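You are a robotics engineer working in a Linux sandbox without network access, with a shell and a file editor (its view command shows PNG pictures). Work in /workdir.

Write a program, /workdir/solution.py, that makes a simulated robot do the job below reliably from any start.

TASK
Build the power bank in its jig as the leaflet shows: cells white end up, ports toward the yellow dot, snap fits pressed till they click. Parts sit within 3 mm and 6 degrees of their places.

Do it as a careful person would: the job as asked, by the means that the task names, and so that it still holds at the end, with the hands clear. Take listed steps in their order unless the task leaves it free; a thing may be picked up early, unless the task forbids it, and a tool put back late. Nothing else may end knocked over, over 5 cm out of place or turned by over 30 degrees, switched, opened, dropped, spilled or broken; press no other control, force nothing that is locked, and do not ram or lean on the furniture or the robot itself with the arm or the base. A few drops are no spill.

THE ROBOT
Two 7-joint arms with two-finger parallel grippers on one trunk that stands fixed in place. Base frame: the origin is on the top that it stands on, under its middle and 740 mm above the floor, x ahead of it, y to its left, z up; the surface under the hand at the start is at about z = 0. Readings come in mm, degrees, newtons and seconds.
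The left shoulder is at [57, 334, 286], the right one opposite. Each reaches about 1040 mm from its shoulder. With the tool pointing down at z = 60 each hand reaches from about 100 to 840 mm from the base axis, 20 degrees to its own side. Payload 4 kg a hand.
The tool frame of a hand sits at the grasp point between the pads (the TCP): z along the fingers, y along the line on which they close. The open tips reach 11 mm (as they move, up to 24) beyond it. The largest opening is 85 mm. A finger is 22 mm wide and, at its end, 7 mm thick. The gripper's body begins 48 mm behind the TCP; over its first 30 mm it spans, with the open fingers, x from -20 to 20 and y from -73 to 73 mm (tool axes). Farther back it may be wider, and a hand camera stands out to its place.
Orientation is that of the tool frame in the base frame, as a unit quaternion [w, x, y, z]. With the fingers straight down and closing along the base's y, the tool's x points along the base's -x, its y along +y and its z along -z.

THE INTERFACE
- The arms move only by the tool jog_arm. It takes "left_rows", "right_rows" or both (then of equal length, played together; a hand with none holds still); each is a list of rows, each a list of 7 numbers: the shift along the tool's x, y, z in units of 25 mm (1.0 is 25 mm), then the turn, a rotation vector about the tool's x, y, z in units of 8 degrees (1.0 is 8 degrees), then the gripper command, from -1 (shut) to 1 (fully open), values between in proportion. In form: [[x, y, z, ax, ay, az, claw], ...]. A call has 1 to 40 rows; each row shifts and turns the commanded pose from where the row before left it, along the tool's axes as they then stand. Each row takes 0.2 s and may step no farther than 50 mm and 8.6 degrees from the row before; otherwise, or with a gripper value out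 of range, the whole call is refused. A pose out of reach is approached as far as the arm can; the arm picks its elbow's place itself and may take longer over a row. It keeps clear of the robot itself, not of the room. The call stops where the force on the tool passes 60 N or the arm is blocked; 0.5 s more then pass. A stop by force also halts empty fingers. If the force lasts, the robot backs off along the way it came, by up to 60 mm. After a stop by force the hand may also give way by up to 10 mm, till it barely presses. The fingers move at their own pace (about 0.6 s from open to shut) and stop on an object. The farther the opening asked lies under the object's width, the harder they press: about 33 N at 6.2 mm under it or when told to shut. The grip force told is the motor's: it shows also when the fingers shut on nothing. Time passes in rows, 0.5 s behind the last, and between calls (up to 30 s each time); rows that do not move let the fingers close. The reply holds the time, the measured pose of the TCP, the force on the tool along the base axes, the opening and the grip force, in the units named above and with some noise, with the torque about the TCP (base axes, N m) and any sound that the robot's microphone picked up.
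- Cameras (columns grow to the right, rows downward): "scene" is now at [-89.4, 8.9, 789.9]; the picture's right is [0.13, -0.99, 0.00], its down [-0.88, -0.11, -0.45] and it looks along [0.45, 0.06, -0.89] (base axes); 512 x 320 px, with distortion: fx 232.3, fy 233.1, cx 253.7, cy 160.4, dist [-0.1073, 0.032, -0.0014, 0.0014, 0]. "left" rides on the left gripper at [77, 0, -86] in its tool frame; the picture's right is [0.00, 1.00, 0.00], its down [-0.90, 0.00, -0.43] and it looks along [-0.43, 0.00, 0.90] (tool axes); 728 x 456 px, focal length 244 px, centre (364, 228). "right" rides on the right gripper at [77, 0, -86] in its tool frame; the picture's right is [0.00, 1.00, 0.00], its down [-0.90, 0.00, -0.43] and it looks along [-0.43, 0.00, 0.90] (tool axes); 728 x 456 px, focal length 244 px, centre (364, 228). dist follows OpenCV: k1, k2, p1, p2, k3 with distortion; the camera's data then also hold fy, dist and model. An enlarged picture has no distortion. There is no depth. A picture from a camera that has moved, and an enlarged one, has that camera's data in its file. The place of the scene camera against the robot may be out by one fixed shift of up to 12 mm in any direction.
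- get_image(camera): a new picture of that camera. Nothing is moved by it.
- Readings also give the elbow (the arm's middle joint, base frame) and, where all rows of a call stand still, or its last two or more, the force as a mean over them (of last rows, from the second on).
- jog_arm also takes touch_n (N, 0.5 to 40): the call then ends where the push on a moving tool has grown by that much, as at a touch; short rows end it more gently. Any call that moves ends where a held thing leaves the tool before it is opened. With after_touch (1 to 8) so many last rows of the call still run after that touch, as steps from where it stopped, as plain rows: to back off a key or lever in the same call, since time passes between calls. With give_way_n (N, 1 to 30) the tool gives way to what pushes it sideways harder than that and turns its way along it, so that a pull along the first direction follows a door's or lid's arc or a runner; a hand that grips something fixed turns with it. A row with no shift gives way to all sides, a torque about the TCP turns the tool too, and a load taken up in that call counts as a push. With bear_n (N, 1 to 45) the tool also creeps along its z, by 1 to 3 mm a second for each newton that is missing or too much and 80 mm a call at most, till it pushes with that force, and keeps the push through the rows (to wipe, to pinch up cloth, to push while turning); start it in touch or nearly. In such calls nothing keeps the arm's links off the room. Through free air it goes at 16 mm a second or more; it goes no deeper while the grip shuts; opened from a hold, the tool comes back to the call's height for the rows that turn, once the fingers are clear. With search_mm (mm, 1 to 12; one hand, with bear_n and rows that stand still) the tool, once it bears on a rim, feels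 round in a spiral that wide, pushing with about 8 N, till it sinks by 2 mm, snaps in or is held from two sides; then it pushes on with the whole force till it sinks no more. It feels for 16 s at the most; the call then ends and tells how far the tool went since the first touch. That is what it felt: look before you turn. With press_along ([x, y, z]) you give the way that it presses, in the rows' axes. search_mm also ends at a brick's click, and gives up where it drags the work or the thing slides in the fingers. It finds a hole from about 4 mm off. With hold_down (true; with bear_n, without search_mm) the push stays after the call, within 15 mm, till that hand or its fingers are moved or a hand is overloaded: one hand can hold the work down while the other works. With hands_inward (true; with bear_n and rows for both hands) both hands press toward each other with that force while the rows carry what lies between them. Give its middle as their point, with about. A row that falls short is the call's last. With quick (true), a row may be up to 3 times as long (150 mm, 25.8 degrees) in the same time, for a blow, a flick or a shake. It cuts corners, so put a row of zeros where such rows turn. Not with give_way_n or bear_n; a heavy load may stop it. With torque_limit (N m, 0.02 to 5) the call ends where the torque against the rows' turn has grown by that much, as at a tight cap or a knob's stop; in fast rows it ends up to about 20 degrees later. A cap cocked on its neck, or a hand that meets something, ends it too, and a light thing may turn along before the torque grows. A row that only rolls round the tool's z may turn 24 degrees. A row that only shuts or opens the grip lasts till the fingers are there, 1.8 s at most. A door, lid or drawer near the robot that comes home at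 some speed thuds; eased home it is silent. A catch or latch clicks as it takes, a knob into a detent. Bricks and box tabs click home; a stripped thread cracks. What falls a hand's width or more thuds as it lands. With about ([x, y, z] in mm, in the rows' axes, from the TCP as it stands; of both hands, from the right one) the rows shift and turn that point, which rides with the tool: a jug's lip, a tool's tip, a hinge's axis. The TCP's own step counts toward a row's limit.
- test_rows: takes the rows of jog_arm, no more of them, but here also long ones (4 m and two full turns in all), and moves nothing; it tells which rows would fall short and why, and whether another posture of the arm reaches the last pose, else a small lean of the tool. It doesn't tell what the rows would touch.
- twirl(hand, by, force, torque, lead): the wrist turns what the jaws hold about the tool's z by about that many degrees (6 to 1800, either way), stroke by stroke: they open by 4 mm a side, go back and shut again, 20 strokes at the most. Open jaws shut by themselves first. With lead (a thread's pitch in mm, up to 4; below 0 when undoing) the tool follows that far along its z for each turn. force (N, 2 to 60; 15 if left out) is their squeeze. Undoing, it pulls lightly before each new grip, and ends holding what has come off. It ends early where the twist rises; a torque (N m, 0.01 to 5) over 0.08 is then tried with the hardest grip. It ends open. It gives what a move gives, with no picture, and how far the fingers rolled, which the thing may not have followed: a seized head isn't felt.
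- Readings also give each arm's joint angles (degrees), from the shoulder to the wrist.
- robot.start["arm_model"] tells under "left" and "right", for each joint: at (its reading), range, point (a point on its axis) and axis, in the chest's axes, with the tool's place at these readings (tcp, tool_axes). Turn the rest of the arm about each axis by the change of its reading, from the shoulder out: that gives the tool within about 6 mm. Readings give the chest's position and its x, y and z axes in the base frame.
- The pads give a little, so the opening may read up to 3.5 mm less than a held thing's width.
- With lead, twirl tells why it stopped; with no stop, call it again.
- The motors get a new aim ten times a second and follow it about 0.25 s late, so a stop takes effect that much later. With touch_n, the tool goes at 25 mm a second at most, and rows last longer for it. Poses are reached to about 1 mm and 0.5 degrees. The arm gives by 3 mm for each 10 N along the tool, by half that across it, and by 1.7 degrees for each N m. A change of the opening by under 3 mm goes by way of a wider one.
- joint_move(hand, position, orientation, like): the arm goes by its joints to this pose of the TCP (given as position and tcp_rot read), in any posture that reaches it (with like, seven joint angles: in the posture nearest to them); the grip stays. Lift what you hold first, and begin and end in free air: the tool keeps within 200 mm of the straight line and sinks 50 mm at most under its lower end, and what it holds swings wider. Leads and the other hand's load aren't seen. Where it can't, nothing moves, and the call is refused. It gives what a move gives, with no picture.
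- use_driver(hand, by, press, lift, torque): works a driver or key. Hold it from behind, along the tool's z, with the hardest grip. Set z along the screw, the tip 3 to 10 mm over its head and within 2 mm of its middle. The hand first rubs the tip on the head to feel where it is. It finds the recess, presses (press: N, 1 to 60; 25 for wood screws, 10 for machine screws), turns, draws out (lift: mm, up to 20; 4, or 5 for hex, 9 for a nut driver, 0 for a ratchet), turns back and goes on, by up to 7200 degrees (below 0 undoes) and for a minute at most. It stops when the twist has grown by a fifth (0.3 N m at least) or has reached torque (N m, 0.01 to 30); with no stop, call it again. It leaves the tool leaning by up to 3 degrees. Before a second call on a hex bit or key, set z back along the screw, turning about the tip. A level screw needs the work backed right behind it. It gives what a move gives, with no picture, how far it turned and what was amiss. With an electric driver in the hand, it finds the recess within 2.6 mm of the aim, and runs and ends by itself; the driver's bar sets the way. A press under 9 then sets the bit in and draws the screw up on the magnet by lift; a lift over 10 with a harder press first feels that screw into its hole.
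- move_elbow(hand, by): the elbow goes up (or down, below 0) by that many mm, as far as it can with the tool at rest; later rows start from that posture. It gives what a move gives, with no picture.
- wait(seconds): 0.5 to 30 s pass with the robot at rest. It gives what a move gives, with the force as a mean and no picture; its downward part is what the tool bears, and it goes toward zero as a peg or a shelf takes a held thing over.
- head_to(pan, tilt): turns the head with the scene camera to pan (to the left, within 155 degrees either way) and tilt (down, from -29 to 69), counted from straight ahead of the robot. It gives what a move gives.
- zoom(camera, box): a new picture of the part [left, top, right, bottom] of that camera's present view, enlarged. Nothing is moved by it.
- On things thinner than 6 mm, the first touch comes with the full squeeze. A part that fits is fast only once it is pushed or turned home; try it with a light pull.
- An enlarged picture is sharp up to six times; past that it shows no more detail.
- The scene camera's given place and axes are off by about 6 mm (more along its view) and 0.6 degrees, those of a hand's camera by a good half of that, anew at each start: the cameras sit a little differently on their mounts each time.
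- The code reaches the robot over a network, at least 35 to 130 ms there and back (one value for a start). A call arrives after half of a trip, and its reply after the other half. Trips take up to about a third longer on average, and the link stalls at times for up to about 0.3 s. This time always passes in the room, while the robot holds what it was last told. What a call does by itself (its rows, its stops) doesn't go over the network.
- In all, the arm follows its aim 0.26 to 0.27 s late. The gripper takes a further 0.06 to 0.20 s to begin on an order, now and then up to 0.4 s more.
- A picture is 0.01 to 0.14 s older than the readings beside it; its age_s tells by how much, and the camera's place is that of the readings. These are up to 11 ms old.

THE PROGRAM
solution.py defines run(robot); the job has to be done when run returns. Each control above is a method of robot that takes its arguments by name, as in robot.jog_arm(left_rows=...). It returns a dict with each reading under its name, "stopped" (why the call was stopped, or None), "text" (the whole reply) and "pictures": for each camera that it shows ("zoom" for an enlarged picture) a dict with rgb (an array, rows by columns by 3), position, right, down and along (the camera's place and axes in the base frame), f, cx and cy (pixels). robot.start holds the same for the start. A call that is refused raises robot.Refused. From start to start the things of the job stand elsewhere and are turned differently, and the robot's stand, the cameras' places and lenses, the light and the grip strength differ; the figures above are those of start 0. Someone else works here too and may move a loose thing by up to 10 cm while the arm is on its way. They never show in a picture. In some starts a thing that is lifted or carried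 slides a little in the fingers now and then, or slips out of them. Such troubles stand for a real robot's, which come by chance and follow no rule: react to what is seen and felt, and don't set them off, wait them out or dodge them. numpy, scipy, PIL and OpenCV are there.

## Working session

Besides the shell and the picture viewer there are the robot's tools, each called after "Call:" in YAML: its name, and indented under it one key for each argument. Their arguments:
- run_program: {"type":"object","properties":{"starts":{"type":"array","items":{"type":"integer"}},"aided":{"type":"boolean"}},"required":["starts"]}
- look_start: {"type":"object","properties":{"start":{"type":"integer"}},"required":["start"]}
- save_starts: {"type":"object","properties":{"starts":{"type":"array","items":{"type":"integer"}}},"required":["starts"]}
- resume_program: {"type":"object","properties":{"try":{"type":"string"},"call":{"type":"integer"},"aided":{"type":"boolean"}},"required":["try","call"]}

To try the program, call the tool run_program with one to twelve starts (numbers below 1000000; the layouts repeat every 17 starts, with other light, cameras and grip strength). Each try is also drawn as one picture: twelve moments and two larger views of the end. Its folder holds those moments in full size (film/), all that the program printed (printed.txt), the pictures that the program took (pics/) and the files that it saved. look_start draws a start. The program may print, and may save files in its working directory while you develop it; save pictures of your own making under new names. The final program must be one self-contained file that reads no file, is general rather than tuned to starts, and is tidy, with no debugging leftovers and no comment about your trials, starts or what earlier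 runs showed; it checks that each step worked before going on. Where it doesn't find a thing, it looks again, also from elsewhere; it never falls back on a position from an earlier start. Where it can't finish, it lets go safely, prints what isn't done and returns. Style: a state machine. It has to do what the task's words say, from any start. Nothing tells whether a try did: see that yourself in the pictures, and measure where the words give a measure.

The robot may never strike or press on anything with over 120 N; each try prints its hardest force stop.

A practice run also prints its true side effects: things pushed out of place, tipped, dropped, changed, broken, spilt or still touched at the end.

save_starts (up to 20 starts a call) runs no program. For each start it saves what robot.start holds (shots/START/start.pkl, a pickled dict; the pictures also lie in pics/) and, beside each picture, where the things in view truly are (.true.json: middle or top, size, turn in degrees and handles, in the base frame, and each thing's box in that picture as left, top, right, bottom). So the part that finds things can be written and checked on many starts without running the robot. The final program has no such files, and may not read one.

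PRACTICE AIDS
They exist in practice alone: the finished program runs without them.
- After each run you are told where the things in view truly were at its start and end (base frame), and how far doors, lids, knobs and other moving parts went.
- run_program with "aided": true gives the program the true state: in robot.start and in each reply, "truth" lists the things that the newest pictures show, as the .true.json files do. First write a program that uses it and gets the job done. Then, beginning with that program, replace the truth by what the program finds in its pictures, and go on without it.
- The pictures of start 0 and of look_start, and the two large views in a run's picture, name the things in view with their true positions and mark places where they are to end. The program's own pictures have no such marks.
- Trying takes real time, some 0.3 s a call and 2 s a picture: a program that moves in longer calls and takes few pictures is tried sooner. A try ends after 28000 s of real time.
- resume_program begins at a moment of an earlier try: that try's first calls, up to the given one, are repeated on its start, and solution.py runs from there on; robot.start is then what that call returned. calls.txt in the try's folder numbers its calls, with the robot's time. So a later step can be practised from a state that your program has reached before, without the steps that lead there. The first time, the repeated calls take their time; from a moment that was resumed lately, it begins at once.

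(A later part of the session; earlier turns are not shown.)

```bash
cd /workdir; cat src/d_fit.py; cat dev/log.py; cat dev/r.py; cat dev/lg.sh
```

```text
# ------------------------------------------------------------------ fitting shapes to edges

def visible_edges(kind, T, view, cover=()):
    """The edges of a thing at pose T that a view shows; cover lists (prisms, pose) in the way."""
    eye = apply(inv(T), view.eye)
    points, directions = map(np.concatenate, zip(*[p.edges(eye) for p in kind.prisms]))
    seen = view.inside(view.project(apply(T, points)), 4)
    for solid in kind.solids:
        seen &= ~solid.hides(points, eye, -0.35)
    for prisms, place, margin in [(view.hand, view.tool, 0.7), *[(p, at, 0.3) for p, at in cover]]:
        back = inv(place)
        local, local_eye = apply(back @ T, points), apply(back, view.eye)
        for solid in prisms:
            seen &= ~solid.hides(local, local_eye, margin)
    return points[seen], directions[seen]


def edge_pixels(points, directions, T, view):
    """Pixel places of edge points, the edges' normals in the picture, and mm per pixel."""
    world = apply(T, points)
    pixels = view.project(world)
    along = view.project(apply(T, points + 0.1 * directions)) - pixels
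    along /= np.linalg.norm(along, axis=1, keepdims=True) + 1e-9
    return pixels, np.c_[-along[:, 1], along[:, 0]], view.pixel_size(world)


def find_edges(view, pixels, normals, scale, reach):
    """The way along each normal to the likeliest edge (pixels), and that edge's strength."""
    span = max(reach / np.median(scale), 1.0)
    steps = np.arange(-int(4 * span) - 3, int(4 * span) + 4) * 0.5
    line = pixels[:, None] + steps[:, None] * normals[:, None]
    aside = np.c_[normals[:, 1], -normals[:, 0]][:, None] * 1.5
    tone = view.tone(0.8)
    profile = (sample(tone, line - aside) + sample(tone, line) + sample(tone, line + aside)) / 3
    slope = np.linalg.norm(profile[:, 2:] - profile[:, :-2], axis=2)
    left, here, right = slope[:, :-2], slope[:, 1:-1], slope[:, 2:]
    steps = steps[2:-2]
    merit = np.sqrt(here) * (here >= left) * (here > right) * np.exp(-0.5 * (steps / span) ** 2)
    best = np.arange(len(pixels)), merit.argmax(1)
    curve = np.minimum(left[best] - 2 * here[best] + right[best], -1e-6)
    offset = steps[best[1]] + np.clip(0.25 * (left[best] - right[best]) / curve, -0.25, 0.25)
    return offset, here[best] * (merit[best] > 0)


def edge_weights(strength):
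    return np.clip(strength / 0.3 - 0.15, 0, 1)


@dataclass
class Fit:
    pose: np.ndarray
    support: float      # share of the expected edges that were found in their places
    count: int          # number of edge points in view


def fit_edges(kind, T, views, freedom, frame=None, cover=(), reaches=(2.0, 1.4, 1.0, 0.7, 0.5, 0.4)):
    """Refines the pose T.  freedom holds how far it may shift and turn about each axis of frame."""
    if frame is None:
        frame = flat(*apply(T, kind.middle), heading(kind.lengthwise(T)))
    freedom = np.asarray(freedom, float)
    free = np.flatnonzero(freedom)
    local, step = inv(frame) @ T, np.zeros(6)
    support, count = 0.0, 0
    for reach in reaches:
        now = frame @ twist(step) @ local
        nudged = [frame @ twist(step + 0.05 * np.eye(6)[k]) @ local for k in free]
        rows, misses, weights, slack = [], [], [], []
        for view in views:
            points, directions = visible_edges(kind, now, view, cover)
            if len(points) < 4:
                continue
            pixels, normals, scale = edge_pixels(points, directions, now, view)
            offset, strength = find_edges(view, pixels, normals, scale, reach)
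            rows.append(np.stack([((view.project(apply(N, points)) - pixels) * normals).sum(1) * scale / 0.05
                                  for N in nudged], 1))
            misses.append(offset * scale)
            weights.append(edge_weights(strength))
            slack.append(np.maximum(0.45, 0.8 * scale))
        if not rows:
            return Fit(T, 0.0, 0)
        J, miss, weight, slack = map(np.concatenate, (rows, misses, weights, slack))
        prior = 0.5 / freedom[free] ** 2
        change = np.zeros(len(free))
        for _ in range(5):
            w = weight / (1 + ((miss - J @ change) / np.maximum(0.5 * reach, 0.5 * slack)) ** 2) ** 2
            change = np.linalg.solve(J.T @ (J * w[:, None]) + np.diag(prior), J.T @ (w * miss) - prior * step[free])
        step[free] += change
        support = float(np.mean(np.minimum(2 * weight, 1) * (abs(miss - J @ change) < slack)))
        count = len(miss)
    return Fit(frame @ twist(step) @ local, support, count)


def scan_edges(kind, poses, view, blur, cover=()):
    """How well the picture's edges bear out each of many poses near the first."""
    points, directions = visible_edges(kind, poses[0], view, cover)
    if len(points) < 4:
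        return np.zeros(len(poses))
    _, normals, scale = edge_pixels(points, directions, poses[0], view)
    sigma = max(round(blur / np.median(scale), 1), 0.8)
    tone = view.tone(sigma)
    pixels = view.project(np.einsum("kij,nj->kni", poses[:, :3, :3], points) + poses[:, None, :3, 3])
    step = sample(tone, pixels + sigma * normals) - sample(tone, pixels - sigma * normals)
    return np.tanh(np.linalg.norm(step, axis=2) / 1.2).mean(1)


def calibrate(views, jig, cover=()):
    """Finds the jig's pose and each camera's error on its mount from views of the jig by hand."""
    sides = list(views)
    unknown = np.zeros(3 + 6 * len(sides))
    seen = []
    for side in sides:
        for view in views[side]:
            seen.append((sides.index(side), view, fit_jig(view, jig, cover)))
    seen = [(k, view, fit.pose) for k, view, fit in seen if fit.support > 0.4]
    marks = np.array([(x, y, PLATE_TOP) for x in (-80, 0, 80) for y in (-28, 28)], float)
    targets = [view.project(apply(T, marks)) for _, view, T in seen]

    def misses(values):
        T = jig @ flat(values[0], values[1], 0, values[2])
        out = [values[3:] * np.tile([0.01] * 3 + [0.1] * 3, len(sides))]
        for (k, view, _), target in zip(seen, targets):
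            view.remount(values[3 + 6 * k:9 + 6 * k])
            world = apply(T, marks)
            out.append(((view.project(world) - target) * view.pixel_size(world)[:, None]).ravel())
        return np.concatenate(out)

    result = least_squares(misses, unknown, loss="soft_l1", f_scale=0.3)
    values = result.x
    misses(values)
    errors = {side: values[3 + 6 * k:9 + 6 * k] for k, side in enumerate(sides)}
    used = min(sum(k == i for k, _, _ in seen) for i in range(len(sides)))
    return jig @ flat(values[0], values[1], 0, values[2]), errors, used, float(np.sqrt(np.mean(result.fun ** 2)))


def fit_jig(view, jig, cover=()):
    """The jig's pose as one view of an uncalibrated camera shows it."""
    for xy, z, yaw, blur in ((around(18, 2), [0], [0], 1.8), (around(3, 1), around(8, 4), around(2, 1), 0.8)):
        poses = spread(jig, list(product(xy, xy, z, [0], [0], yaw)), jig)
        jig = poses[scan_edges(JIG, poses, view, blur, cover).argmax()]
    return fit_edges(JIG, jig, [view], (9, 9, 9, 1, 1, 3), cover=cover)




# ---- development only
import pickle, time as _time, zlib, traceback
np.set_printoptions(precision=2, suppress=True, linewidth=200)
LOG = open('log.txt', 'w'); VIEWS = []; CUR = {}
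def L(*a): print(*a, file=LOG, flush=True)
_print = print
def print(*a, **k):
    _print(*a, **k)
    if 'file' not in k: _print('   PRINT', *a, file=LOG, flush=True)
def _wrap(owner, name, after):
    old = owner[name] if isinstance(owner, dict) else getattr(owner, name)
    def new(*a, **k):
        t = _time.time(); r = old(*a, **k); after(r, _time.time() - t, *a, **k); return r
    if isinstance(owner, dict): owner[name] = new
    else: setattr(owner, name, new)
def _th(t): return '%s %s yaw %.1f tilt %.1f lvl %.1f s %.2f' % (t.kind.name, t.middle.round(1), heading(t.kind.lengthwise(t.pose)), np.degrees(np.arccos(np.clip(t.pose[2, 2], -1, 1))), t.level, t.score)
def _call(r, dt, arm, control, **k):
    CUR['n'] = CUR.get('n', 0) + 1
    if r.get('truth'): CUR['truth'] = r['truth']
    if control == 'test_rows':
        if 'every row is in reach' not in r['text']: L('     #%d test_rows' % CUR['n'], arm.side, r['text'][:230].replace('\n', ' '))
        return
    opts = {a: b for a, b in k.items() if a in ('touch_n', 'bear_n', 'give_way_n', 'search_mm')}
    if control in ('jog_arm', 'joint_move', 'move_elbow') or r.get('heard'):
        rows = k.get(arm.side + '_rows', [])
        L('     #%d %.1f %s %s n=%d' % (CUR['n'], r.get('time', 0), arm.side[0], control[:5], len(rows)), opts or '', arm.now[:3, 3], 'w %.1f' % arm.width, 'F', arm.reading('force'), ('HEARD ' + str(r['heard'])) if r.get('heard') else '', (r['stopped'] or '')[:200], ('E', arm.reading('elbow').round().tolist(), arm.reading('joint angles').round().tolist()) if control == 'move_elbow' or r['stopped'] and not opts else ('Q', arm.joints.round().astype(int).tolist()) if control == 'joint_move' else '')
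    if r.get('time', 0) > CUR.get('cap', 1900): raise SystemError('dev time cap')
_wrap(Arm, 'call', _call)
_c2 = Arm.call
def _call2(arm, control, **k):
    try: return _c2(arm, control, **k)
    except Trouble as t:
        L('     REFUSED', control, arm.side, 'at', arm.now[:3, 3], arm.joints.round().tolist(), {a: np.round(b, 2).tolist() for a, b in k.items() if a in ('position', 'orientation', 'like')}, t); raise
Arm.call = _call2
def _view(r, dt, arm, picture):
    r.n = len(VIEWS)
    VIEWS.append(dict(side=arm.side, pic={**picture, 'rgb': cv2.imencode('.png', picture['rgb'])[1]}, tcp=arm.reading('position'), w=arm.width, err=arm.mount_error, hue=arm.mat_hue, state=CUR.get('state'), call=CUR.get('n'), truth=CUR.get('truth')))
    L('     view', r.n)
_wrap(Arm, 'view_of', _view)
CASES = []
def _dump(things): return [(t.kind.name, t.pose, t.score, t.examined) for t in things]
def _true(r):
    tr = sorted([t for t in CUR.get('truth') or [] if r.kind.name.split()[-2 if r.kind.name[-3:] in ('cap', 'der') else -1] in t['name'] and r.kind.name.split()[-1] in t['name']], key=lambda t: np.linalg.norm(t['centre'] - r.middle))[:1]
    return ''.join('TRUE %s yaw %s tilt %s' % (t['centre'], t.get('yaw'), t.get('tilt')) for t in tr)
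def _measure(r, dt, thing, views, others, fallen=False):
    CASES.append(('measure', [v.n for v in views], _dump([thing]), _dump(others), _dump([r]), fallen)); L('   measure case', len(CASES) - 1, _th(thing), '->', _th(r), '%.1fs' % dt, _true(r))
_wrap(globals(), 'measure', _measure)
def _held(r, dt, kind, held, view):
    tr = [t for t in CUR.get('truth') or [] if kind.name.split()[-1] in t['name'] and np.linalg.norm(t['centre'] - apply(view.tool @ r.pose, kind.middle)) < 19]
    for t in tr: L('   truly off', apply(inv(view.tool), t['centre']) - apply(r.pose, kind.middle), 'from grip', apply(inv(view.tool), t['centre']) - apply(held, kind.middle), 'tilt', t.get('tilt'))
    CASES.append(('held', [view.n], kind.name, held, r.pose)); D = inv(shift(z=16)) @ r.pose @ inv(held) @ shift(z=16)
    L('   held case', len(CASES) - 1, kind.name, 'moved', D[:3, 3], rotvec(D), 'support %.2f n %d %.1fs' % (r.support, r.count, dt))
_wrap(globals(), 'measure_held', _held)
_wrap(globals(), 'calibrate', lambda r, dt, *a: L('   calibrate', r[0][:3, 3], heading(r[0][:3, 0]), list(r[1].values()), r[2:], '%.1fs' % dt))
def _update(r, dt, bench, view, *a):
    new = [t for t in bench.loose if t not in CUR.get('loose', [])]; gone = [t for t in CUR.get('loose', []) if t not in bench.loose]
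    CUR['loose'] = list(bench.loose); CASES.append(('update', [view.n], _dump(bench.others()), len(bench.built), [k.name for k in bench.fallen]))
    L('   update %.1fs' % dt, a[1:] or '', ''.join('\n      + ' + _th(t) + (' ' + _true(t) if t.kind in bench.fallen else '') for t in new), ''.join('\n      - ' + _th(t) for t in gone))
_wrap(Bench, 'update', _update)
def _state(name):
    old = getattr(Builder, name)
    def new(self):
        CUR['state'] = name
        if self.bench: CUR['loose'] = list(self.bench.loose)
        L('%s %s t=%.0f real=%.0f cpu=%.0f' % (name.upper(), '%s@%d' % (self.kind.name, len(self.steps)) if self.steps else '', self.arms[0].readings['time'], _time.time() - CUR['t0'], _time.process_time()))
        r = old(self); g = self.grasp
        if name == 'choose' and g and r in (State.EXAMINE, State.TAKE):
            L('   grasp', g.arm.side, _th(g.thing), 'tool', g.tool[:3, 3], 'yaw %.0f lean %.0f open %.0f w %.1f detours %d cost %.0f' % (tool_yaw(g.tool), np.degrees(np.arcsin(g.tool[2, 0])), g.opening, g.width, g.detours, g.cost))
        if name == 'carry' and self.seat is not None: L('   goal', self.seat[:3, 3], 'tool z %.2f' % (self.seat @ inv(self.held))[2, 3])
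        if name == 'press': L('   press home z %.2f' % (PLATE_TOP + self.kind.seat + self.kind.press[1] + finger_reach(self.kind.press[2])), self.sounds)
        return r
    setattr(Builder, name, new)
for _s in State:
    if _s is not State.DONE: _state(_s.value)
def run(robot):
    CUR['t0'] = _time.time(); CUR['truth'] = robot.start.get('truth')
    if 'prepare' in globals(): prepare(robot)
    try: Builder(robot).run()
    except SystemError: print('dev time cap')
    except Exception: L(traceback.format_exc()); raise
    finally: pickle.dump((VIEWS, CASES), open('data.pkl', 'wb'))
from dv import *
K={k.name:k for k in LEAFLET_STEPS+FIXTURES+(JIG,LEAFLET,PILLAR)}
class Run:
    def __init__(s,name):
        f=glob.glob('/workdir/runs/*%s*/data.pkl'%name)[-1];s.V,s.C=pickle.load(open(f,'rb'))[:2]
        s.err={d['side']:d['err'] for d in s.V}
    def view(s,n):
        d=s.V[n];pic={**d['pic'],'rgb':cv2.imdecode(d['pic']['rgb'],1)}
        return View(pic,d['tcp'],d['w'],s.err[d['side']],d['hue'])
def things(l): return [Thing(K[n],T,sc,ex) for n,T,sc,ex in l]
class Fake:
    class Refused(Exception): pass
    n=0
    def test_rows(s,**k): Fake.n+=1;return {'text':'every row is in reach'}
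def builder(R,case,layout):
    th=things(R.C[case][2]);V=[R.view(n) for n,d in enumerate(R.V) if d['state']=='survey' and d['tcp'][2]>350 and d['call']]
    up=Bench.update;Bench.update=lambda *a:None;B=Bench(th[0],V);Bench.update=up
    rest=th[5:];B.built=[t for t in rest if t.score==1.0 and not t.examined];B.loose=[t for t in rest if t not in B.built]
    f=Fake();f.start=pickle.load(open(f'/workdir/shots/{layout}/start.pkl','rb'));b=Builder(f);b.bench=B;b.planner=Planner(B,b.arms);b.steps=b.steps[len(B.built):]
    for a in b.arms: put(a,b.planner.station(a))
    return b
def put(a,T,q=None):
    a.aim=T;a.readings[a.side+'_joint angles']=a.posture(T) if q is None else q
    x,y,z,w=Rotation.from_matrix(T[:3,:3]).as_quat();a.readings[a.side+'_position']=T[:3,3];a.readings[a.side+'_tcp_rot']=[w,x,y,z]
def dls(a,q,goal,step=8):
    """min-norm prediction of a jog"""
    start=a.tool_at(q);n=int(max(gap(start,goal)[0]/step,1))+1;q=q.astype(float).copy()
    for k in range(1,n+1):
        T=blend(start,goal,k/n)
        for it in range(2):
            F=a.tool_at(q);err=lambda A,B:np.r_[B[:3,3]-A[:3,3],A[:3,:3]@rotvec(inv(A)@B)*5]
            J=np.array([err(F,a.tool_at(q+.1*e))*10 for e in np.eye(7)]).T
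            q+=J.T@np.linalg.solve(J@J.T+1e-3*np.eye(6),err(F,T))
    return q
#!/bin/bash
# lg.sh run from_pattern lines
awk -v p="$2" 'f||$0~p{f=1;print}' runs/$1/log.txt | grep -v "^     view\|update 0\.[0-9]s *$" | head -${3:-80} | sed 's/stopped in row \([0-9]*\) ([a-z]* hand): the force on the tool changed.*/TOUCH \1/; s/jog_a/j/; s/  */ /g; s/ real=.*//; s/ yaw 0.0 tilt 0.0//g; s/tilt 0.0 lvl 0.0 //g; s/touch_n/t/; s/, .give_way_n.: 1//' | cut -c1-${4:-160}
```

```bash
cd /workdir; cat dev/dry.py; ls runs | tail -30
```

```text
"""offline dry run: fake robot and perception, real planner and state machine"""
import os
os.environ['OMP_NUM_THREADS']=os.environ['OPENBLAS_NUM_THREADS']='1'
import dv as G
from r import *
import time,traceback
cv2.setNumThreads(1)
LAY=pickle.load(open('lay.pkl','rb'));START=pickle.load(open('/workdir/shots/0/start.pkl','rb'))
LIM=np.array([175,126,175,145,175,117,175])
def th(t): return '%s %s yaw %.0f tilt %.0f' % (t.kind.name, t.middle.round(), heading(t.kind.lengthwise(t.pose)), np.degrees(np.arccos(np.clip(t.pose[2, 2], -1, 1))))
def links(a,q):
    A,B,C,D=(q*a.senses)[:4];E=a.shoulder+apply(turn('z',A)@turn('y',B),[0,a.sign*11.8,421]);T=a.tool_at(q);W=a.wrist(T)+a.shoulder
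    return np.r_[np.linspace(a.shoulder,E,12)[3:],np.linspace(E,W,10),np.linspace(W,apply(T,[0,0,-100]),6)]
class FV:
    def __init__(s,arm,points,margin):
        s.tool=arm.now;s.cam=s.tool@CAMERA_MOUNT;s.eye=s.cam[:3,3];s.n=0
        l=apply(inv(s.cam),points);d=np.maximum(l[:,2:],30);p=l[:,:2]/d*CAMERA_F+np.divide(CAMERA_SIZE,2);pad=margin/d*CAMERA_F
        lo,hi=(p-pad).min(0),(p+pad).max(0);half=np.clip(max((hi-lo)/CAMERA_SIZE),1/6,1)*np.divide(CAMERA_SIZE,2);m=np.clip((lo+hi)/2,half,CAMERA_SIZE-half);s.lo,s.hi=m-half,m+half;s.hand=hand_prisms(arm.width)
    def sees(s,t):
        l=apply(inv(s.cam),t.corners)
        if l[:,2].min()<20: return False
        p=l[:,:2]/l[:,2:]*CAMERA_F+np.divide(CAMERA_SIZE,2);ok=np.all((p>s.lo)&(p<s.hi),1)
        for h in s.hand: ok&=~h.hides(apply(inv(s.tool),t.corners),CAMERA_MOUNT[:3,3],0)
        return ok.mean()>.5 and t.hidden_share(s.eye,[o for o in W.all() if o is not t])<.6
class World:
    class Refused(Exception): pass
    def all(s): return s.fixed+s.built+s.loose
    def note(s,*a):
        s.log.append('%5.0f '%s.t+' '.join(map(str,a)))
    def event(s,k,*a):
        if k not in s.events or s.verbose: s.note('!!',k,*a)
        s.events.add(k)
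    def reply(s,stopped=None,heard=None):
        r={'time':s.t,'stopped':stopped,'heard':heard,'text':'every row is in reach'}
        for a in s.arms:
            T=s.T[a];x,y,z,w=Rotation.from_matrix(T[:3,:3]).as_quat();q=s.q[a]
            r.update({a.side+'_position':T[:3,3].copy(),a.side+'_tcp_rot':[w,x,y,z],a.side+'_joint angles':q.copy(),a.side+'_gripper_width':s.w[a],a.side+'_elbow':links(a,q)[9]})
        return r
    def load(s,a): return next((t for t,h in s.held.items() if a in h),None)
    def check(s,a,T,q,kind):
        t=s.load(a);b=next(x for x in s.arms if x is not a)
        if t: t.pose=T@s.held[t][a]
        hand=hand_boxes(s.w[a]);P=T[:3,3]
        for o in s.all():
            if o is t or o in s.held or (o.kind is not LEAFLET and np.linalg.norm(o.middle[:2]-P[:2])>450): continue
            if room_for(T,hand,o.surface)<.3 and s.state not in('insert','press') and not (s.state in('take','detour') and (o is s.b.grasp.thing or o.overlaps(s.b.grasp.thing) and o.kind is s.b.grasp.thing.kind or o is s.last)): s.event('hand-'+('part' if o in s.loose else o.kind.name[:7]),kind,s.state,a.side,P.round(),th(o))
            if t and s.state not in('insert',) and kind=='joint' and room_for(t.pose,bounding_box(t.kind.corners),o.surface)<.3: s.event('load-hit',s.state,P.round(),th(o))
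        pts=apply(T,box_corners(hand));L=links(a,q);ah,ri,le=s.extent
        if pts[:,2].min()<-.5: s.event('hand-mat',kind,s.state,P.round())
        if pts[:,0].max()>ah or pts[:,1].min()<ri or L[:,0].max()>ah-45 or L[:,1].min()<ri+45: s.event('wall',kind,s.state,a.side,P.round())
        if cKDTree(L).query(s.fixed[1].surface)[0].min()<50: s.event('link-leaflet',kind,s.state,P.round())
        if L[:,2].min()<110 and any(cKDTree(L).query(o.surface)[0].min()<50 for o in s.built+s.loose if o not in s.held) or L[:,2].min()<48: s.event('link-low',kind,s.state,P.round())
        d=np.linalg.norm(L[:,:2]-(-15,0),axis=1).min()
        if d<100: s.event('pole',kind,s.state,a.side,P.round(),round(d))
        d=cKDTree(np.r_[L,pts]).query(links(b,s.q[b]))[0].min()
        if d<95 and s.state!='hand_over': s.event('arms',kind,s.state,a.side,P.round(),round(d))
        if (abs(q)>LIM).any(): s.event('limit',kind,s.state,a.side,q.round())
    def joint_move(s,hand,position,orientation,like):
        a=s.arm[hand];w,x,y,z=orientation;T=pose(position,Rotation.from_quat([x,y,z,w]).as_matrix());q=s.q[a];p=np.array(like)
        if gap(a.tool_at(p),T)[0]>1: p=dls(a,p,T)
        for qq in np.linspace(q,p,int(abs(p-q).max()/5)+2)[1:]: s.check(a,a.tool_at(qq),qq,'joint')
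        s.t+=.6+abs(p-q).max()/20;s.q[a],s.T[a]=p,T;s.check(a,T,p,'joint');return s.reply()
    def jog_arm(s,left_rows=None,right_rows=None,touch_n=None,**k):
        a=s.arms[left_rows is None];rows=left_rows or right_rows;T,q=s.T[a],s.q[a];stopped=None
        s.fingers(a,(rows[0][6]+1)*42.5);t=s.load(a)
        for r in rows:
            N=T@twist(np.array(r[:6])*([25]*3+[8]*3));s.t+=.2
            if touch_n and t and apply(N@s.held[t][a],t.kind.corners)[:,2].min()<-.5: stopped='as much as was asked';break
            T=N
            if gap(a.tool_at(q),T)[0]>12 or r is rows[-1]: q=dls(a,q,T,25);s.check(a,T,q,'jog')
        s.T[a],s.q[a]=T,q;s.t+=.6
        if t: t.pose=T@s.held[t][a]
        return s.reply(stopped)
    def fingers(s,a,opening):
        t=s.load(a);T=s.T[a]
        if t and opening>s.w[a]+1:
            del s.held[t][a];s.w[a]=opening;s.last=t
            if not s.held[t]:
                del s.held[t]
                if s.state!='insert': s.land(t)
        elif not t:
            if opening<1 and s.state in('take','hand_over'):
                for o in s.loose:
                    p=apply(inv(T),o.surface);p=p[(abs(p[:,0])<11)&(p[:,2]<24)&(p[:,2]>-14)&(abs(p[:,1])<s.w[a]/2)]
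                    if len(p):
                        w=s.b.grasp.width if s.state=='take' else o.kind.size[1]
                        s.held.setdefault(o,{})[a]=inv(T)@o.pose;s.w[a]=w-.3;return
            s.w[a]=opening
    def land(s,t):
        if t.level>3: s.event('let fall',th(t))
        best=max((UPRIGHT,*t.kind.tumbled,*[inv(x) for x in t.kind.tumbled]),key=lambda R:R[2,:3]@t.pose[2,:3])
        if not t.kind.symmetry and abs(t.pose[2,2])<.5: up=t.pose[2,:3]*(1,1,0);up/=np.linalg.norm(up)
        else: up=best[2,:3]
        R=pose(axes=Rotation.align_vectors([0,0,1],t.pose[:3,:3]@up)[0].as_matrix())@pose(axes=t.pose[:3,:3]);t.pose=shift(*t.middle[:2])@resting(t.kind,R)
        s.note('lies',th(t))
    def test_rows(s,**k): return {'text':'every row is in reach'}
    def wait(s,seconds): s.t+=seconds;return s.reply()
    def move_elbow(s,hand,by):
        a=s.arm[hand];p=a.posture(s.T[a]);s.t+=2
        if p is not None: s.q[a]=p
        return s.reply()
def noisy(t,d,score,ex=False):
    m=shift(*t.middle);return Thing(t.kind,m@flat(*W.rng.normal(0,d,2),0,W.rng.normal(0,d))@inv(m)@t.pose,score,ex)
def twin(t,r=16): return min((o for o in W.loose if o.kind is t.kind and np.linalg.norm(o.middle-t.middle)<r),key=lambda o:np.linalg.norm(o.middle-t.middle),default=None)
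def look(arm,points=None,margin=10.,box=None): arm.rest();return FV(arm,points,margin)
Arm.look=look
def update(B,v):
    for t in list(B.loose):
        if not twin(t) and v.sees(t): B.loose.remove(t)
    for t in W.loose:
        if t not in W.held and t.kind in LEAFLET_STEPS and B.open_places(t.kind) and B.holds(t.middle) and v.sees(t) and not any(o.kind is t.kind and o.overlaps(t) for o in B.loose): B._note(noisy(t,1.,.85))
Bench.update=update
def fmeasure(t,views,others,fallen=False):
    o=twin(t)
    if o and not any(v.sees(o) for v in views) and CURB[0]==t: W.event('blind',th(t))
    return noisy(o,.3,.85,True) if o else Thing(t.kind,t.pose,.2,True)
CURB=[None]
G.measure=fmeasure;G.bare_share=lambda t,v:0. if twin(t) else 1.;G.shows_seated=lambda *a:True
G.measure_held=lambda kind,held,v:Fit(W.held[W.load(W.b.arm)][W.b.arm],.9,100)
def insert(b):
    arm,kind=b.arm,b.kind;tool=b.seat@inv(b.held);t=W.load(arm);arm.settle(shift(z=max(arm.aim[2,3]-tool[2,3],0))@tool);arm.follow([tool],12);b.let_go();arm.rise(kind.size[2]+10 if kind is not CELL else 70)
    if not b.bench.is_seated(t): W.event('not seated',th(t))
    W.loose.remove(t);W.built.append(t);return State.ADVANCE
Builder.insert=insert
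def wrapstate(name):
    old=getattr(Builder,name)
    def new(b):
        W.state=name;W.count[name]=W.count.get(name,0)+1;c=time.process_time();r=old(b);g=b.grasp
        W.note(name,'->',r.name,'cpu %.1f'%(time.process_time()-c),(g.arm.side,th(g.thing),'yaw %.0f lean %.0f w %.0f det %d cost %.0f'%(tool_yaw(g.tool),np.degrees(np.arcsin(g.tool[2,0])),g.width,g.detours,g.cost)) if name=='choose' and r in(State.EXAMINE,State.TAKE) else '')
        return r
    setattr(Builder,name,new)
for st in State:
    if st is not State.DONE: wrapstate(st.value)
G.print=lambda *a:W.note('PRINT',*a)
def free_pose(kind,tilt,centre,spread_,gapmin,others,B,rng,yaw=None):
    for n in range(400):
        r=spread_*np.sqrt(rng.uniform())*(1+n/100);ang=rng.uniform(0,6.28);p=centre[:2]+r*np.array([np.cos(ang),np.sin(ang)])
        t=Thing(kind,flat(*p,0,rng.uniform(0,360) if yaw is None else yaw)@resting(kind,tilt))
        if not B.holds(t.middle) or t.corners[:,0].min()<10 or t.corners[:,0].max()>B.extent[0]-40: continue
        l=others[1]
        if abs(apply(inv(l.pose),t.corners)[:,1]).min()<215 and apply(inv(l.pose),t.corners)[:,0].max()>-gapmin: continue
        if all(t.distance_to(o)>gapmin for o in others if np.linalg.norm(o.middle[:2]-p)<330): return t
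def scenario(seed,mode,verbose=False):
    """mode: moved / fallen / full"""
    global W
    rng=np.random.default_rng(seed);W=World();W.rng=rng;W.verbose=verbose;W.t=0;W.log=[];W.events=set();W.held={};W.count={};W.last=None;W.start=START;W.state=''
    dump,extent,n=LAY[seed%17];ts=things(dump);jig=ts[0];W.extent=jig.middle[[0,1,1]]+(365,-666,660)
    B=Bench.__new__(Bench);G.find_leaflet=lambda *a:ts[1];Bench._mat_extent=lambda *a:W.extent+rng.uniform(-15,5,3)*(1,-1,1);B.__init__(jig,[])
    b=W.b=Builder(W);b.bench=B;b.planner=Planner(B,b.arms);W.arms=b.arms;W.arm={a.side:a for a in b.arms};W.fixed=list(B.fixed)
    B.loose=[t for t in ts[5:]];keep=B.likely_parts()+[t for t in B.loose if t.kind in FIXTURES];W.loose=[]
    for t in sorted(keep,key=lambda t:t.kind not in FIXTURES):
        if t.kind in FIXTURES or t.score>.7 and all(t.distance_to(o)>3 for o in W.fixed+W.loose if o.kind not in FIXTURES): W.loose.append(Thing(t.kind,t.pose))
    for kind in LEAFLET_STEPS:
        while sum(t.kind is kind for t in W.loose)<len(kind.places): W.loose.append(free_pose(kind,UPRIGHT,jig.middle+(-60,-150,0),200,15,W.fixed+W.loose,B,rng))
    for k,t in enumerate(W.loose):
        if t.kind in (BOARD,CELL,STOPPER) and any(o.kind in FIXTURES and t.distance_to(o)<3 for o in W.loose): t.pose=shift(z={BOARD:12,CELL:4,STOPPER:4}[t.kind]-t.level)@t.pose
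    B.loose=[];k=0 if mode=='full' else int(rng.choice([0,1,2,4,7,8,9,10,11,12,13,14,15,16] if isinstance(mode,str) else mode[1]))
    mode=mode if isinstance(mode,str) else mode[0]
    if mode=='fallen' and k==11: k=15
    for kind in b.steps[:k]:
        W.loose.remove(next(t for t in W.loose if t.kind is kind));B.build_in(kind)
    b.steps=b.steps[k:];W.built=list(B.built);kind=b.kind
    for t in list(W.loose):     # what the first steps would have cleared away from the stack
        if k>1 and t.kind in LEAFLET_STEPS and (t.distance_to(jig)<3 or t.kind in LATE_PARTS and t.distance_to(B.finished)<55):
            W.loose.remove(t);W.loose.append(free_pose(t.kind,UPRIGHT,jig.middle+(-150,0,0),200,30,W.all()+[Thing(JIG,jig.pose@shift(0,y)) for y in(-40,40)],B,rng))
    B.loose=[noisy(t,1.2,.9) for t in W.loose];W.T,W.q,W.w={},{},{}
    for a in b.arms: T=b.planner.station(a);W.T[a],W.q[a],W.w[a]=T,a.posture(T),30.;a.aim=T;a.opening=30.
    b.arms[0].readings.update(W.reply());b.arm=b.arms[0];t=None
    if mode!='full':
        old=[t for t in W.loose if t.kind is kind][-1];W.loose.remove(old);seen=next(o for o in B.loose if o.kind is kind and o.overlaps(old))
        if mode=='moved': t=free_pose(kind,UPRIGHT,old.middle,100,6,W.all(),B,rng)
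        else:
            tilts=(UPRIGHT,)+kind.tumbled if kind.long else kind.tumbled+(ON_END,);u=rng.uniform()
            t=free_pose(kind,tilts[rng.integers(len(tilts))],u*old.middle+(1-u)*jig.middle,70,2,W.all(),B,rng);B.fallen.add(kind)
        W.loose.append(t);B.loose.remove(seen)
        for o in [o for o in W.loose if o.kind is kind and o is not t]:    # the others of its kind are built in first
            W.loose.remove(o);B.loose=[x for x in B.loose if x.kind is not kind];B.build_in(kind);W.built=list(B.built);b.steps.pop(0)
        B.loose.append(noisy(t,1.2,.8));b.steps=b.steps[:1];W.what=th(t);W.note('layout',seed%17,'jig',jig.middle.round(),W.what,'near',[(o.kind.name,round(t.distance_to(o))) for o in W.all() if o is not t and t.distance_to(o)<25])
    else: W.what='full'
    b.STATES_PER_STEP=b.budget=45;Builder.survey=lambda b:State.CHOOSE;c=time.process_time()
    try: b.run()
    except Exception: W.note(traceback.format_exc());W.events.add('CRASH')
    W.ok=not b.steps;W.cpu=time.process_time()-c
    return W
if __name__=='__main__':
    mode=sys.argv[1] if ':' not in sys.argv[1] else (sys.argv[1].split(':')[0],eval(sys.argv[1].split(':')[1]));seeds=eval(sys.argv[2])
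    for seed in [seeds] if isinstance(seeds,int) else seeds:
        w=scenario(seed,mode,isinstance(seeds,int));tr=[l for l in w.log if 'PRINT' in l and 'built' not in l]
        sys.stdout.write('%d %s %s t=%.0f cpu=%.0f ex %d det %d ho %d se %d tr %d %s\n'%(seed,'ok' if w.ok else 'FAIL',w.what,w.t,w.cpu,*[w.count.get(k,0) for k in('examine','detour','hand_over','search')],len(tr),sorted(w.events) or ''));sys.stdout.flush()
        if isinstance(seeds,int): sys.stdout.write('\n'.join(w.log)+'\n')
021_start45
021_start46
021_start47
021_start48
021_start49
021_start50
023_start51
023_start52
023_start53
023_start54
023_start55
023_start56
023_start61
023_start62
024_start52
025_start68
025_start69
025_start70
025_start71
025_start75
025_start77
025_start78
025_start80
026_start87
026_start88
026_start89
026_start90
026_start91
026_start95
027_start89
```

```bash
cd /workdir; dev/lg.sh 026_start90 "^CARRY sleeve" 150 170
```

```text
CARRY sleeve@6 t=711
 #409 712.9 r j n=3 [ 429.5 -163.5 204.2] w 27.9 F [ 0.4 0.4 -1.2] 
 #410 715.1 r joint n=0 [421.9 -55.6 224.9] w 27.9 F [-0.2 0.1 -1.3] ('Q', [36, 24, -1, 92, 1, 64, 20])
 #411 717.0 r joint n=0 [379.8 30.3 225.3] w 27.9 F [-0.1 1. -1.3] ('Q', [47, 27, -2, 86, 1, 67, 41])
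 #413 717.9 r j n=1 [379.2 29.8 214.8] w 27.9 F [ 0.5 -0.7 -1.1] 
 truly off [-0.11 -0.4 -0.63] from grip [ 0.03 -0.27 0.1 ] tilt 0
 held case 45 sleeve moved [0.18 0.12 0.73] [-0. -0.11 -0.22] support 0.92 n 269 5.4s
 goal [379.93 30.08 19.2 ] tool z 99.03
INSERT sleeve@6 t=719
 #416 724.3 r j n=1 [379.3 29.8 215.2] w 27.9 F [ 0.2 -0.6 -0.6] 
 #417 725.2 r joint n=0 [379.3 29.8 214.7] w 27.9 F [-0.5 0.2 -1.3] ('Q', [47, 28, -2, 87, 1, 65, 41])
 #418 726.8 r j n=5 {'t': 4} [379.2 30.3 191.8] w 27.9 F [-1. -0.2 -1.3] 
 #419 727.7 r joint n=0 [379.9 29.6 192.7] w 27.9 F [-0.1 0. -1.6] ('Q', [47, 29, -2, 89, 1, 61, 41])
 #420 736.2 r j n=39 {'t': 3} [380.1 29.5 98.3] w 27.9 F [-0.5 -0.8 -1.6] HEARD snap TOUCH 39
 #421 737.7 r j n=2 [380. 29.6 99.4] w 37.4 F [ 0.7 -0.5 -0.4] 
 #422 738.9 r j n=3 [380.1 29.1 140.3] w 37.4 F [-0.2 0.4 -0.4] 
ADVANCE sleeve@6 t=739
CHOOSE top cap@5 t=739
 #423 740.7 r j n=1 [379.9 29. 146.7] w 39.9 F [ 0.6 -0.1 0. ] 
 #424 742.0 r joint n=0 [425.5 -71.3 148. ] w 39.9 F [ 0.1 -0.1 0.2] ('Q', [35, 29, -1, 100, 0, 51, 36])
 #425 744.7 r joint n=0 [ 393.4 -368.2 126.1] w 39.9 F [-0.7 1.3 0.2] ('Q', [-6, 20, 1, 122, -1, 38, 18])
 #427 745.6 r j n=1 [ 392.9 -368.3 123.9] w 39.9 F [-0.3 -0.3 -0.4] 
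 grasp right top cap [ 356.1 -329.1 5. ] yaw 10.5 s 0.99 tool [ 385.6 -323.68 27.8 ] yaw -170 lean -0 open 40 w 27.9 detours 0 cost 14
EXAMINE top cap@5 t=746
 update 1.2s 
 + dust stopper [ 208.3 -139. 7. ] yaw 136.0 s 0.74 
 - dust stopper [ 208. -136.7 7. ] yaw 104.0 s 0.68
 #430 749.2 r j n=3 [ 386.2 -324.1 73.1] w 39.9 F [ 0.2 0.5 -0.4] 
 measure case 47 top cap [ 356.1 -329.1 5. ] yaw 10.5 s 0.99 -> top cap [ 356. -329. 5.] yaw 10.7 s 0.90 5.4s TRUE [356.0, -329.0, 5.0] yaw -169.0 tilt 0
CHOOSE top cap@5 t=750
 grasp right top cap [ 356. -329. 5.] yaw 10.7 s 0.90 tool [ 385.48 -323.45 27.8 ] yaw -169 lean -0 open 40 w 27.9 detours 0 cost -20
TAKE top cap@5 t=750
 #433 754.0 r j n=1 [ 386.3 -324.4 73.6] w 39.9 F [0.5 0.1 0.2] 
 #434 755.1 r j n=2 [ 385. -324. 41.1] w 39.9 F [ 0.4 0. -0.6] 
 #435 756.7 r j n=5 {'t': 5} [ 385.4 -324.2 28.3] w 39.9 F [0.2 0.5 0.3] 
 #436 758.2 r j n=2 [ 385.5 -324.2 28.3] w 28.1 F [0.7 0.3 0.6] 
 #437 759.4 r j n=3 {'t': 8} [ 385.6 -323. 42. ] w 28.1 F [ 1. -0.2 0.8] 
CARRY top cap@5 t=759
 #438 760.6 r j n=1 [ 384. -323.4 61.7] w 28.1 F [-0.1 0.3 -0.2] 
 #439 762.4 r joint n=0 [ 442. -166.6 61.9] w 28.1 F [ 0.7 -0.2 -0.2] ('Q', [23, 34, 0, 112, -1, 34, 24])
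 #440 764.0 r joint n=0 [440.4 -98.3 142.9] w 28.1 F [ 1.5 -0.4 -1.3] ('Q', [30, 29, -1, 101, 1, 50, 28])
 #441 765.0 r joint n=0 [436.7 -75. 159.2] w 28.1 F [ 0.6 0.3 -0.1] ('Q', [32, 29, -3, 98, 1, 54, 29])
 #442 766.6 r joint n=0 [379.6 60.3 159.1] w 28.1 F [-0.6 0.6 -0.2] ('Q', [50, 34, -1, 88, 1, 58, 38])
 #444 767.5 r j n=1 [380.3 59.4 154.3] w 28.1 F [ 0. -0.2 0.8] 
 truly off [0.05 0.16 0.23] from grip [-0.08 0.04 0.22] tilt 0
 held case 48 top cap moved [-0.13 0.05 -0.02] [0. 0.02 0.32] support 0.97 n 226 2.2s
 goal [379.93 30.08 108.1 ] tool z 136.38
INSERT top cap@5 t=769
 #447 771.0 r j n=1 [380. 59.8 154.5] w 28.1 F [ 0.1 -0.4 0.3] 
 #448 772.2 r j n=3 {'t': 4} [380.5 60.1 142.2] w 28.1 F [-0.1 -0.3 0.2] 
 #449 774.2 r j n=9 {'t': 3} [379.5 59.9 137.8] w 28.1 F [ 0.6 -1.3 1.2] TOUCH 7
 #450 775.4 r j n=2 [379.4 59.8 137.8] w 37.7 F [ 0.3 0.1 -0.4] 
 #451 776.3 r j n=1 [379.5 59.6 148. ] w 37.7 F [0.3 0.5 0.2] 
PRESS top cap@5 t=776
 #452 777.7 r j n=2 [379.5 59.6 147.9] w 0.0 F [0. 0.6 0.6] 
 #453 778.5 r j n=1 [378.8 36. 148.3] w 0.0 F [-0.4 -0.2 0.2] 
 #454 780.2 r j n=7 {'t': 2} [379.6 35.8 143.3] w 0.0 F [0.3 0.2 0.1] TOUCH 5
 #455 782.0 r j n=6 {'bear_n': 24} [380.3 36.6 142.1] w 0.0 F [-1.2 -1.3 23.9] HEARD snap 
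 #456 783.0 r joint n=0 [380.2 36.8 148.5] w 0.0 F [-0.8 -0.3 -0.8] ('Q', [48, 33, -2, 92, 2, 55, 40])
 press home z 141.90 ['snap']
ADVANCE top cap@5 t=783
CHOOSE torch lens@4 t=783
 #457 785.9 r j n=1 [380.2 36.8 156.6] w 27.9 F [-0.2 -0.4 0.1] 
 #458 792.8 r joint n=0 [423. -48.1 155.7] w 27.9 F [0.2 0.1 0.2] ('Q', [39, 29, 1, 97, -1, 53, -82])
 #460 794.0 r j n=2 [424.4 -47.5 124.1] w 27.9 F [0.3 0. 0.5] 
 grasp right torch lens [449.7 -10.8 4.5] lvl 0.0 s 0.91 tool [454.69 -15.72 29.2 ] yaw -225 lean -0 open 28 w 15.9 detours 0 cost 24
EXAMINE torch lens@4 t=794
 update 1.0s 
 #463 797.4 r j n=3 [455.8 -16.3 73.1] w 27.9 F [-0.2 -0.2 0.1] 
 measure case 50 torch lens [449.7 -10.8 4.5] lvl 0.0 s 0.91 -> torch lens [449.7 -11.9 4.5] lvl 0.0 s 0.97 1.5s TRUE [450.0, -12.0, 5.0] yaw 141.0 tilt 0
CHOOSE torch lens@4 t=798
 grasp right torch lens [449.7 -11.9 4.5] lvl 0.0 s 0.97 tool [454.63 -16.84 29.2 ] yaw -225 lean -0 open 28 w 15.9 detours 0 cost -20
TAKE torch lens@4 t=798
 #466 801.1 r j n=1 [456. -17.1 73.2] w 27.9 F [-0.4 0.5 -0.1] 
 #467 802.1 r j n=2 [455.6 -16.2 40.2] w 27.9 F [ 0.3 1.1 -0.3] 
 #468 803.0 r joint n=0 [454.7 -16.9 41.6] w 27.9 F [-0.3 -0.4 -0.1] ('Q', [38, 44, 0, 94, 0, 41, -83])
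 #469 804.6 r j n=5 {'t': 5} [455.2 -16.4 28.9] w 27.9 F [-0.3 0.4 0.2] 
 #470 806.1 r j n=2 [455.2 -16.6 28.7] w 16.0 F [-0.2 -0.1 -0.5] 
 #471 807.3 r j n=3 {'t': 8} [454.9 -17. 43.7] w 16.0 F [-0.5 -0.2 -0.4] 
CARRY torch lens@4 t=807
 #472 808.6 r j n=2 [455. -18.1 99.5] w 16.0 F [ 0.9 0.5 -0.2] 
 #473 810.4 r joint n=0 [444.7 -13.5 98.3] w 16.0 F [-0.5 0.6 0.7] ('Q', [39, 38, 0, 93, 0, 49, -64])
 #474 811.6 r joint n=0 [441.4 -12. 61.2] w 16.0 F [-1. -0.5 0.1] ('Q', [40, 42, 1, 95, -1, 44, -57])
 #475 813.4 r joint n=0 [430.7 -8.9 165.5] w 16.0 F [0. 0.1 0.5] ('Q', [40, 32, 0, 90, 0, 58, -38])
 #476 818.3 r joint n=0 [380. -2.7 165.5] w 16.0 F [-1.4 -0.3 0.3] ('Q', [44, 28, -2, 97, 1, 55, 43])
 #478 819.2 r j n=1 [380.6 -3.7 161.7] w 16.0 F [0. 0.3 0.1] 
 truly off [ 0.07 0.4 -0.38] from grip [-0.24 0.37 -0.38] tilt 0
 held case 51 torch lens moved [-0.31 -0.03 0. ] [ 0. -0. 0.] support 1.00 n 46 0.2s
 goal [379.89 -9.92 113.9 ] tool z 142.79
INSERT torch lens@4 t=820
 #481 821.5 r j n=1 [380.5 -3.6 161.9] w 16.0 F [-0.3 -0.2 0.1] 
 #482 822.4 r joint n=0 [380.3 -2.4 161.9] w 16.0 F [0.3 0.7 0.2] ('Q', [44, 29, -2, 97, 1, 54, 43])
 #483 823.7 r j n=3 {'t': 4} [380.1 -2.3 148.8] w 16.0 F [-0.2 0. 0.7] 
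 #484 824.5 r joint n=0 [380.2 -2.2 150.4] w 16.0 F [-0.2 -0.2 0.1] ('Q', [44, 30, -2, 98, 1, 52, 43])
 #485 826.8 r j n=9 {'t': 3} [379.5 -2.6 142.6] w 16.0 F [ 0.1 -0.9 0.1] TOUCH 8
 #486 828.0 r j n=2 [379.5 -2.5 142.6] w 24.9 F [0.2 0.4 0.5] 
 #487 828.9 r j n=1 [379.7 -2.6 154.7] w 24.9 F [-0.8 -0.1 -0.2] 
PRESS torch lens@4 t=829
 #488 830.1 r j n=2 [379.8 -2.6 154.5] w 0.0 F [-0.7 -0.3 0. ] 
 #489 830.9 r j n=1 [379.2 -10. 151.8] w 0.0 F [-0.4 -0.4 0.3] 
 #490 833.1 r j n=7 {'t': 2} [380.1 -10.3 146.8] w 0.0 F [1.2 0.2 0.6] HEARD snap TOUCH 7
 #491 834.9 r j n=6 {'bear_n': 12} [380.4 -10.7 146.5] w 0.0 F [-0.8 -0.3 11.5] 
 #492 835.8 r joint n=0 [380.3 -10.8 153. ] w 0.0 F [0.4 0.2 0.5] ('Q', [43, 29, -2, 99, 2, 52, 44])
 press home z 146.70 ['snap']
ADVANCE torch lens@4 t=836
CHOOSE button@3 t=836
 #493 837.3 r j n=1 [379.9 -11.2 161.1] w 23.9 F [ 1. -0.6 -0.9] 
 #494 838.6 r joint n=0 [336.7 -41.8 161. ] w 23.9 F [-0.1 0.5 0.1] ('Q', [45, 22, -1, 108, 1, 49, 34])
 #495 839.6 r joint n=0 [322.7 -52.8 156. ] w 23.9 F [ 0. -0.2 0. ] ('Q', [46, 21, 0, 112, 0, 47, 31])
 #496 841.0 r joint n=0 [276.8 -90.2 128.3] w 23.9 F [-0.6 -0.2 -0.6] ('Q', [47, 18, -1, 124, 0, 38, 19])
 #498 842.0 r j n=1 [276.1 -89.9 124.5] w 23.9 F [-0.7 -0.2 -0.5] 
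 grasp right button [235.5 -73. 4.5] lvl 0.0 s 0.82 tool [235.51 -73.04 29.2 ] yaw -112 lean -0 open 24 w 11.9 detours 0 cost 6
EXAMINE button@3 t=842
 #501 844.8 r j n=3 [237.6 -72.9 72.8] w 23.9 F [-0.5 -0.2 0.5] 
 #502 845.6 r joint n=0 [235.9 -72.9 74.3] w 23.9 F [-0.5 -1.1 0.4] ('Q', [55, 25, -1, 130, 1, 25, 11])
 measure case 53 button [235.5 -73. 4.5] lvl 0.0 s 0.82 -> button [236.3 -72.6 4.5] lvl 0.0 s 0.85 0.7s TRUE [236.0, -73.0, 5.0] yaw -163.0 tilt 0
CHOOSE button@3 t=847
 grasp right button [236.3 -72.6 4.5] lvl 0.0 s 0.85 tool [236.27 -72.59 29.2 ] yaw -112 lean -0 open 24 w 11.9 detours 0 cost -36
TAKE button@3 t=847
 #505 848.8 r j n=1 [236.8 -72.9 73.9] w 23.9 F [0.9 0.3 0. ] 
 #506 849.8 r j n=2 [236. -73.6 41. ] w 23.9 F [-0.2 -0.7 -0.3] 
 #507 850.6 r joint n=0 [236.3 -72.9 41.4] w 23.9 F [-0.3 0.2 -0.5] ('Q', [55, 30, -1, 131, 2, 18, 11])
 #508 852.3 r j n=5 {'t': 5} [236.2 -72.6 28.6] w 23.9 F [ 0.1 -0.1 0.6] 
 #509 853.7 r j n=2 [236.2 -72.6 28.7] w 12.0 F [0.7 0.2 0.1] 
 #510 854.9 r j n=3 {'t': 8} [235.7 -72.3 43.3] w 12.0 F [ 0.2 -0.5 0.3] 
CARRY button@3 t=855
 #511 856.2 r j n=2 [237. -71.6 97.5] w 12.0 F [-0.6 -0.4 -0.4] 
 #512 857.9 r joint n=0 [296.1 -8.7 156.7] w 12.0 F [ 0.1 -0.3 0.4] ('Q', [52, 23, -3, 108, 2, 49, 16])
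 #513 859.0 r joint n=0 [318.8 11.9 164.9] w 12.0 F [ 1.5 0.3 -1.1] ('Q', [52, 25, -1, 102, 1, 52, 20])
 #514 860.3 r joint n=0 [355.9 39.5 165.4] w 12.0 F [-0.8 -0.5 -0.9] ('Q', [50, 31, -2, 93, 1, 57, 26])
 #515 861.4 r joint n=0 [378.7 49. 165.4] w 12.0 F [ 0.3 0.6 -0.2] ('Q', [49, 33, -1, 89, 1, 59, 32])
 #516 862.5 r joint n=0 [387.4 39.4 165.5] w 12.0 F [-0.8 0.1 0.8] ('Q', [47, 33, -2, 89, 2, 58, 38])
 #517 863.5 r joint n=0 [379.9 22. 165.4] w 12.0 F [-0.8 -0.5 -0.1] ('Q', [46, 30, -2, 93, 1, 56, 42])
 #519 864.5 r j n=1 [379.8 21.8 162.1] w 12.0 F [-0.3 1.1 0.4] 
 truly off [-0.25 0.15 -0. ] from grip [ 0.1 0.17 -0. ] tilt 0
 held case 54 button moved [ 0.35 0.02 -0. ] [-0. -0. 0.] support 1.00 n 31 0.3s
 goal [379.92 22.08 113.9 ] tool z 142.50
INSERT button@3 t=866
 #522 866.8 r j n=1 [379.8 21.8 162.1] w 12.0 F [-0.8 -0.4 -0.6] 
 #523 868.0 r j n=3 {'t': 4} [379.9 22.1 149.3] w 12.0 F [ 0. 0.3 -0.2] 
 #524 870.1 r j n=9 {'t': 3} [380. 21.9 142.8] w 12.0 F [-0.1 0.6 0.7] HEARD snap TOUCH 8
 #525 871.4 r j n=2 [380. 21.9 142.7] w 20.4 F [-0.8 -0.3 -0.7] 
 #526 872.2 r j n=1 [380.6 21.7 154.9] w 20.4 F [-0.8 0.4 0.2] 
ADVANCE button@3 t=872
CHOOSE dust stopper@2 t=872
 #527 875.5 r j n=1 [379.5 21.3 165.6] w 20.4 F [ 0.4 0.1 -0.2] 
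 #528 879.9 r joint n=0 [ 435. -481.8 340.5] w 20.4 F [-0.6 0.2 0.6] ('Q', [-23, 13, -1, 86, 0, 81, 112])
 #529 880.9 r joint n=0 [ 422.6 -498.7 340.7] w 20.4 F [ 0.2 0.1 -0.9] ('Q', [-25, 12, 0, 87, 0, 81, 115])
 #530 882.3 l j n=1 [406.9 529.6 339.8] w 21.2 F [0. 0. 1.2] 
 #531 883.7 l joint n=0 [436.4 492.4 335.1] w 21.2 F [-0.6 -0.1 -0.2] ('Q', [-24, 14, -1, 85, 0, 81, 110])
```

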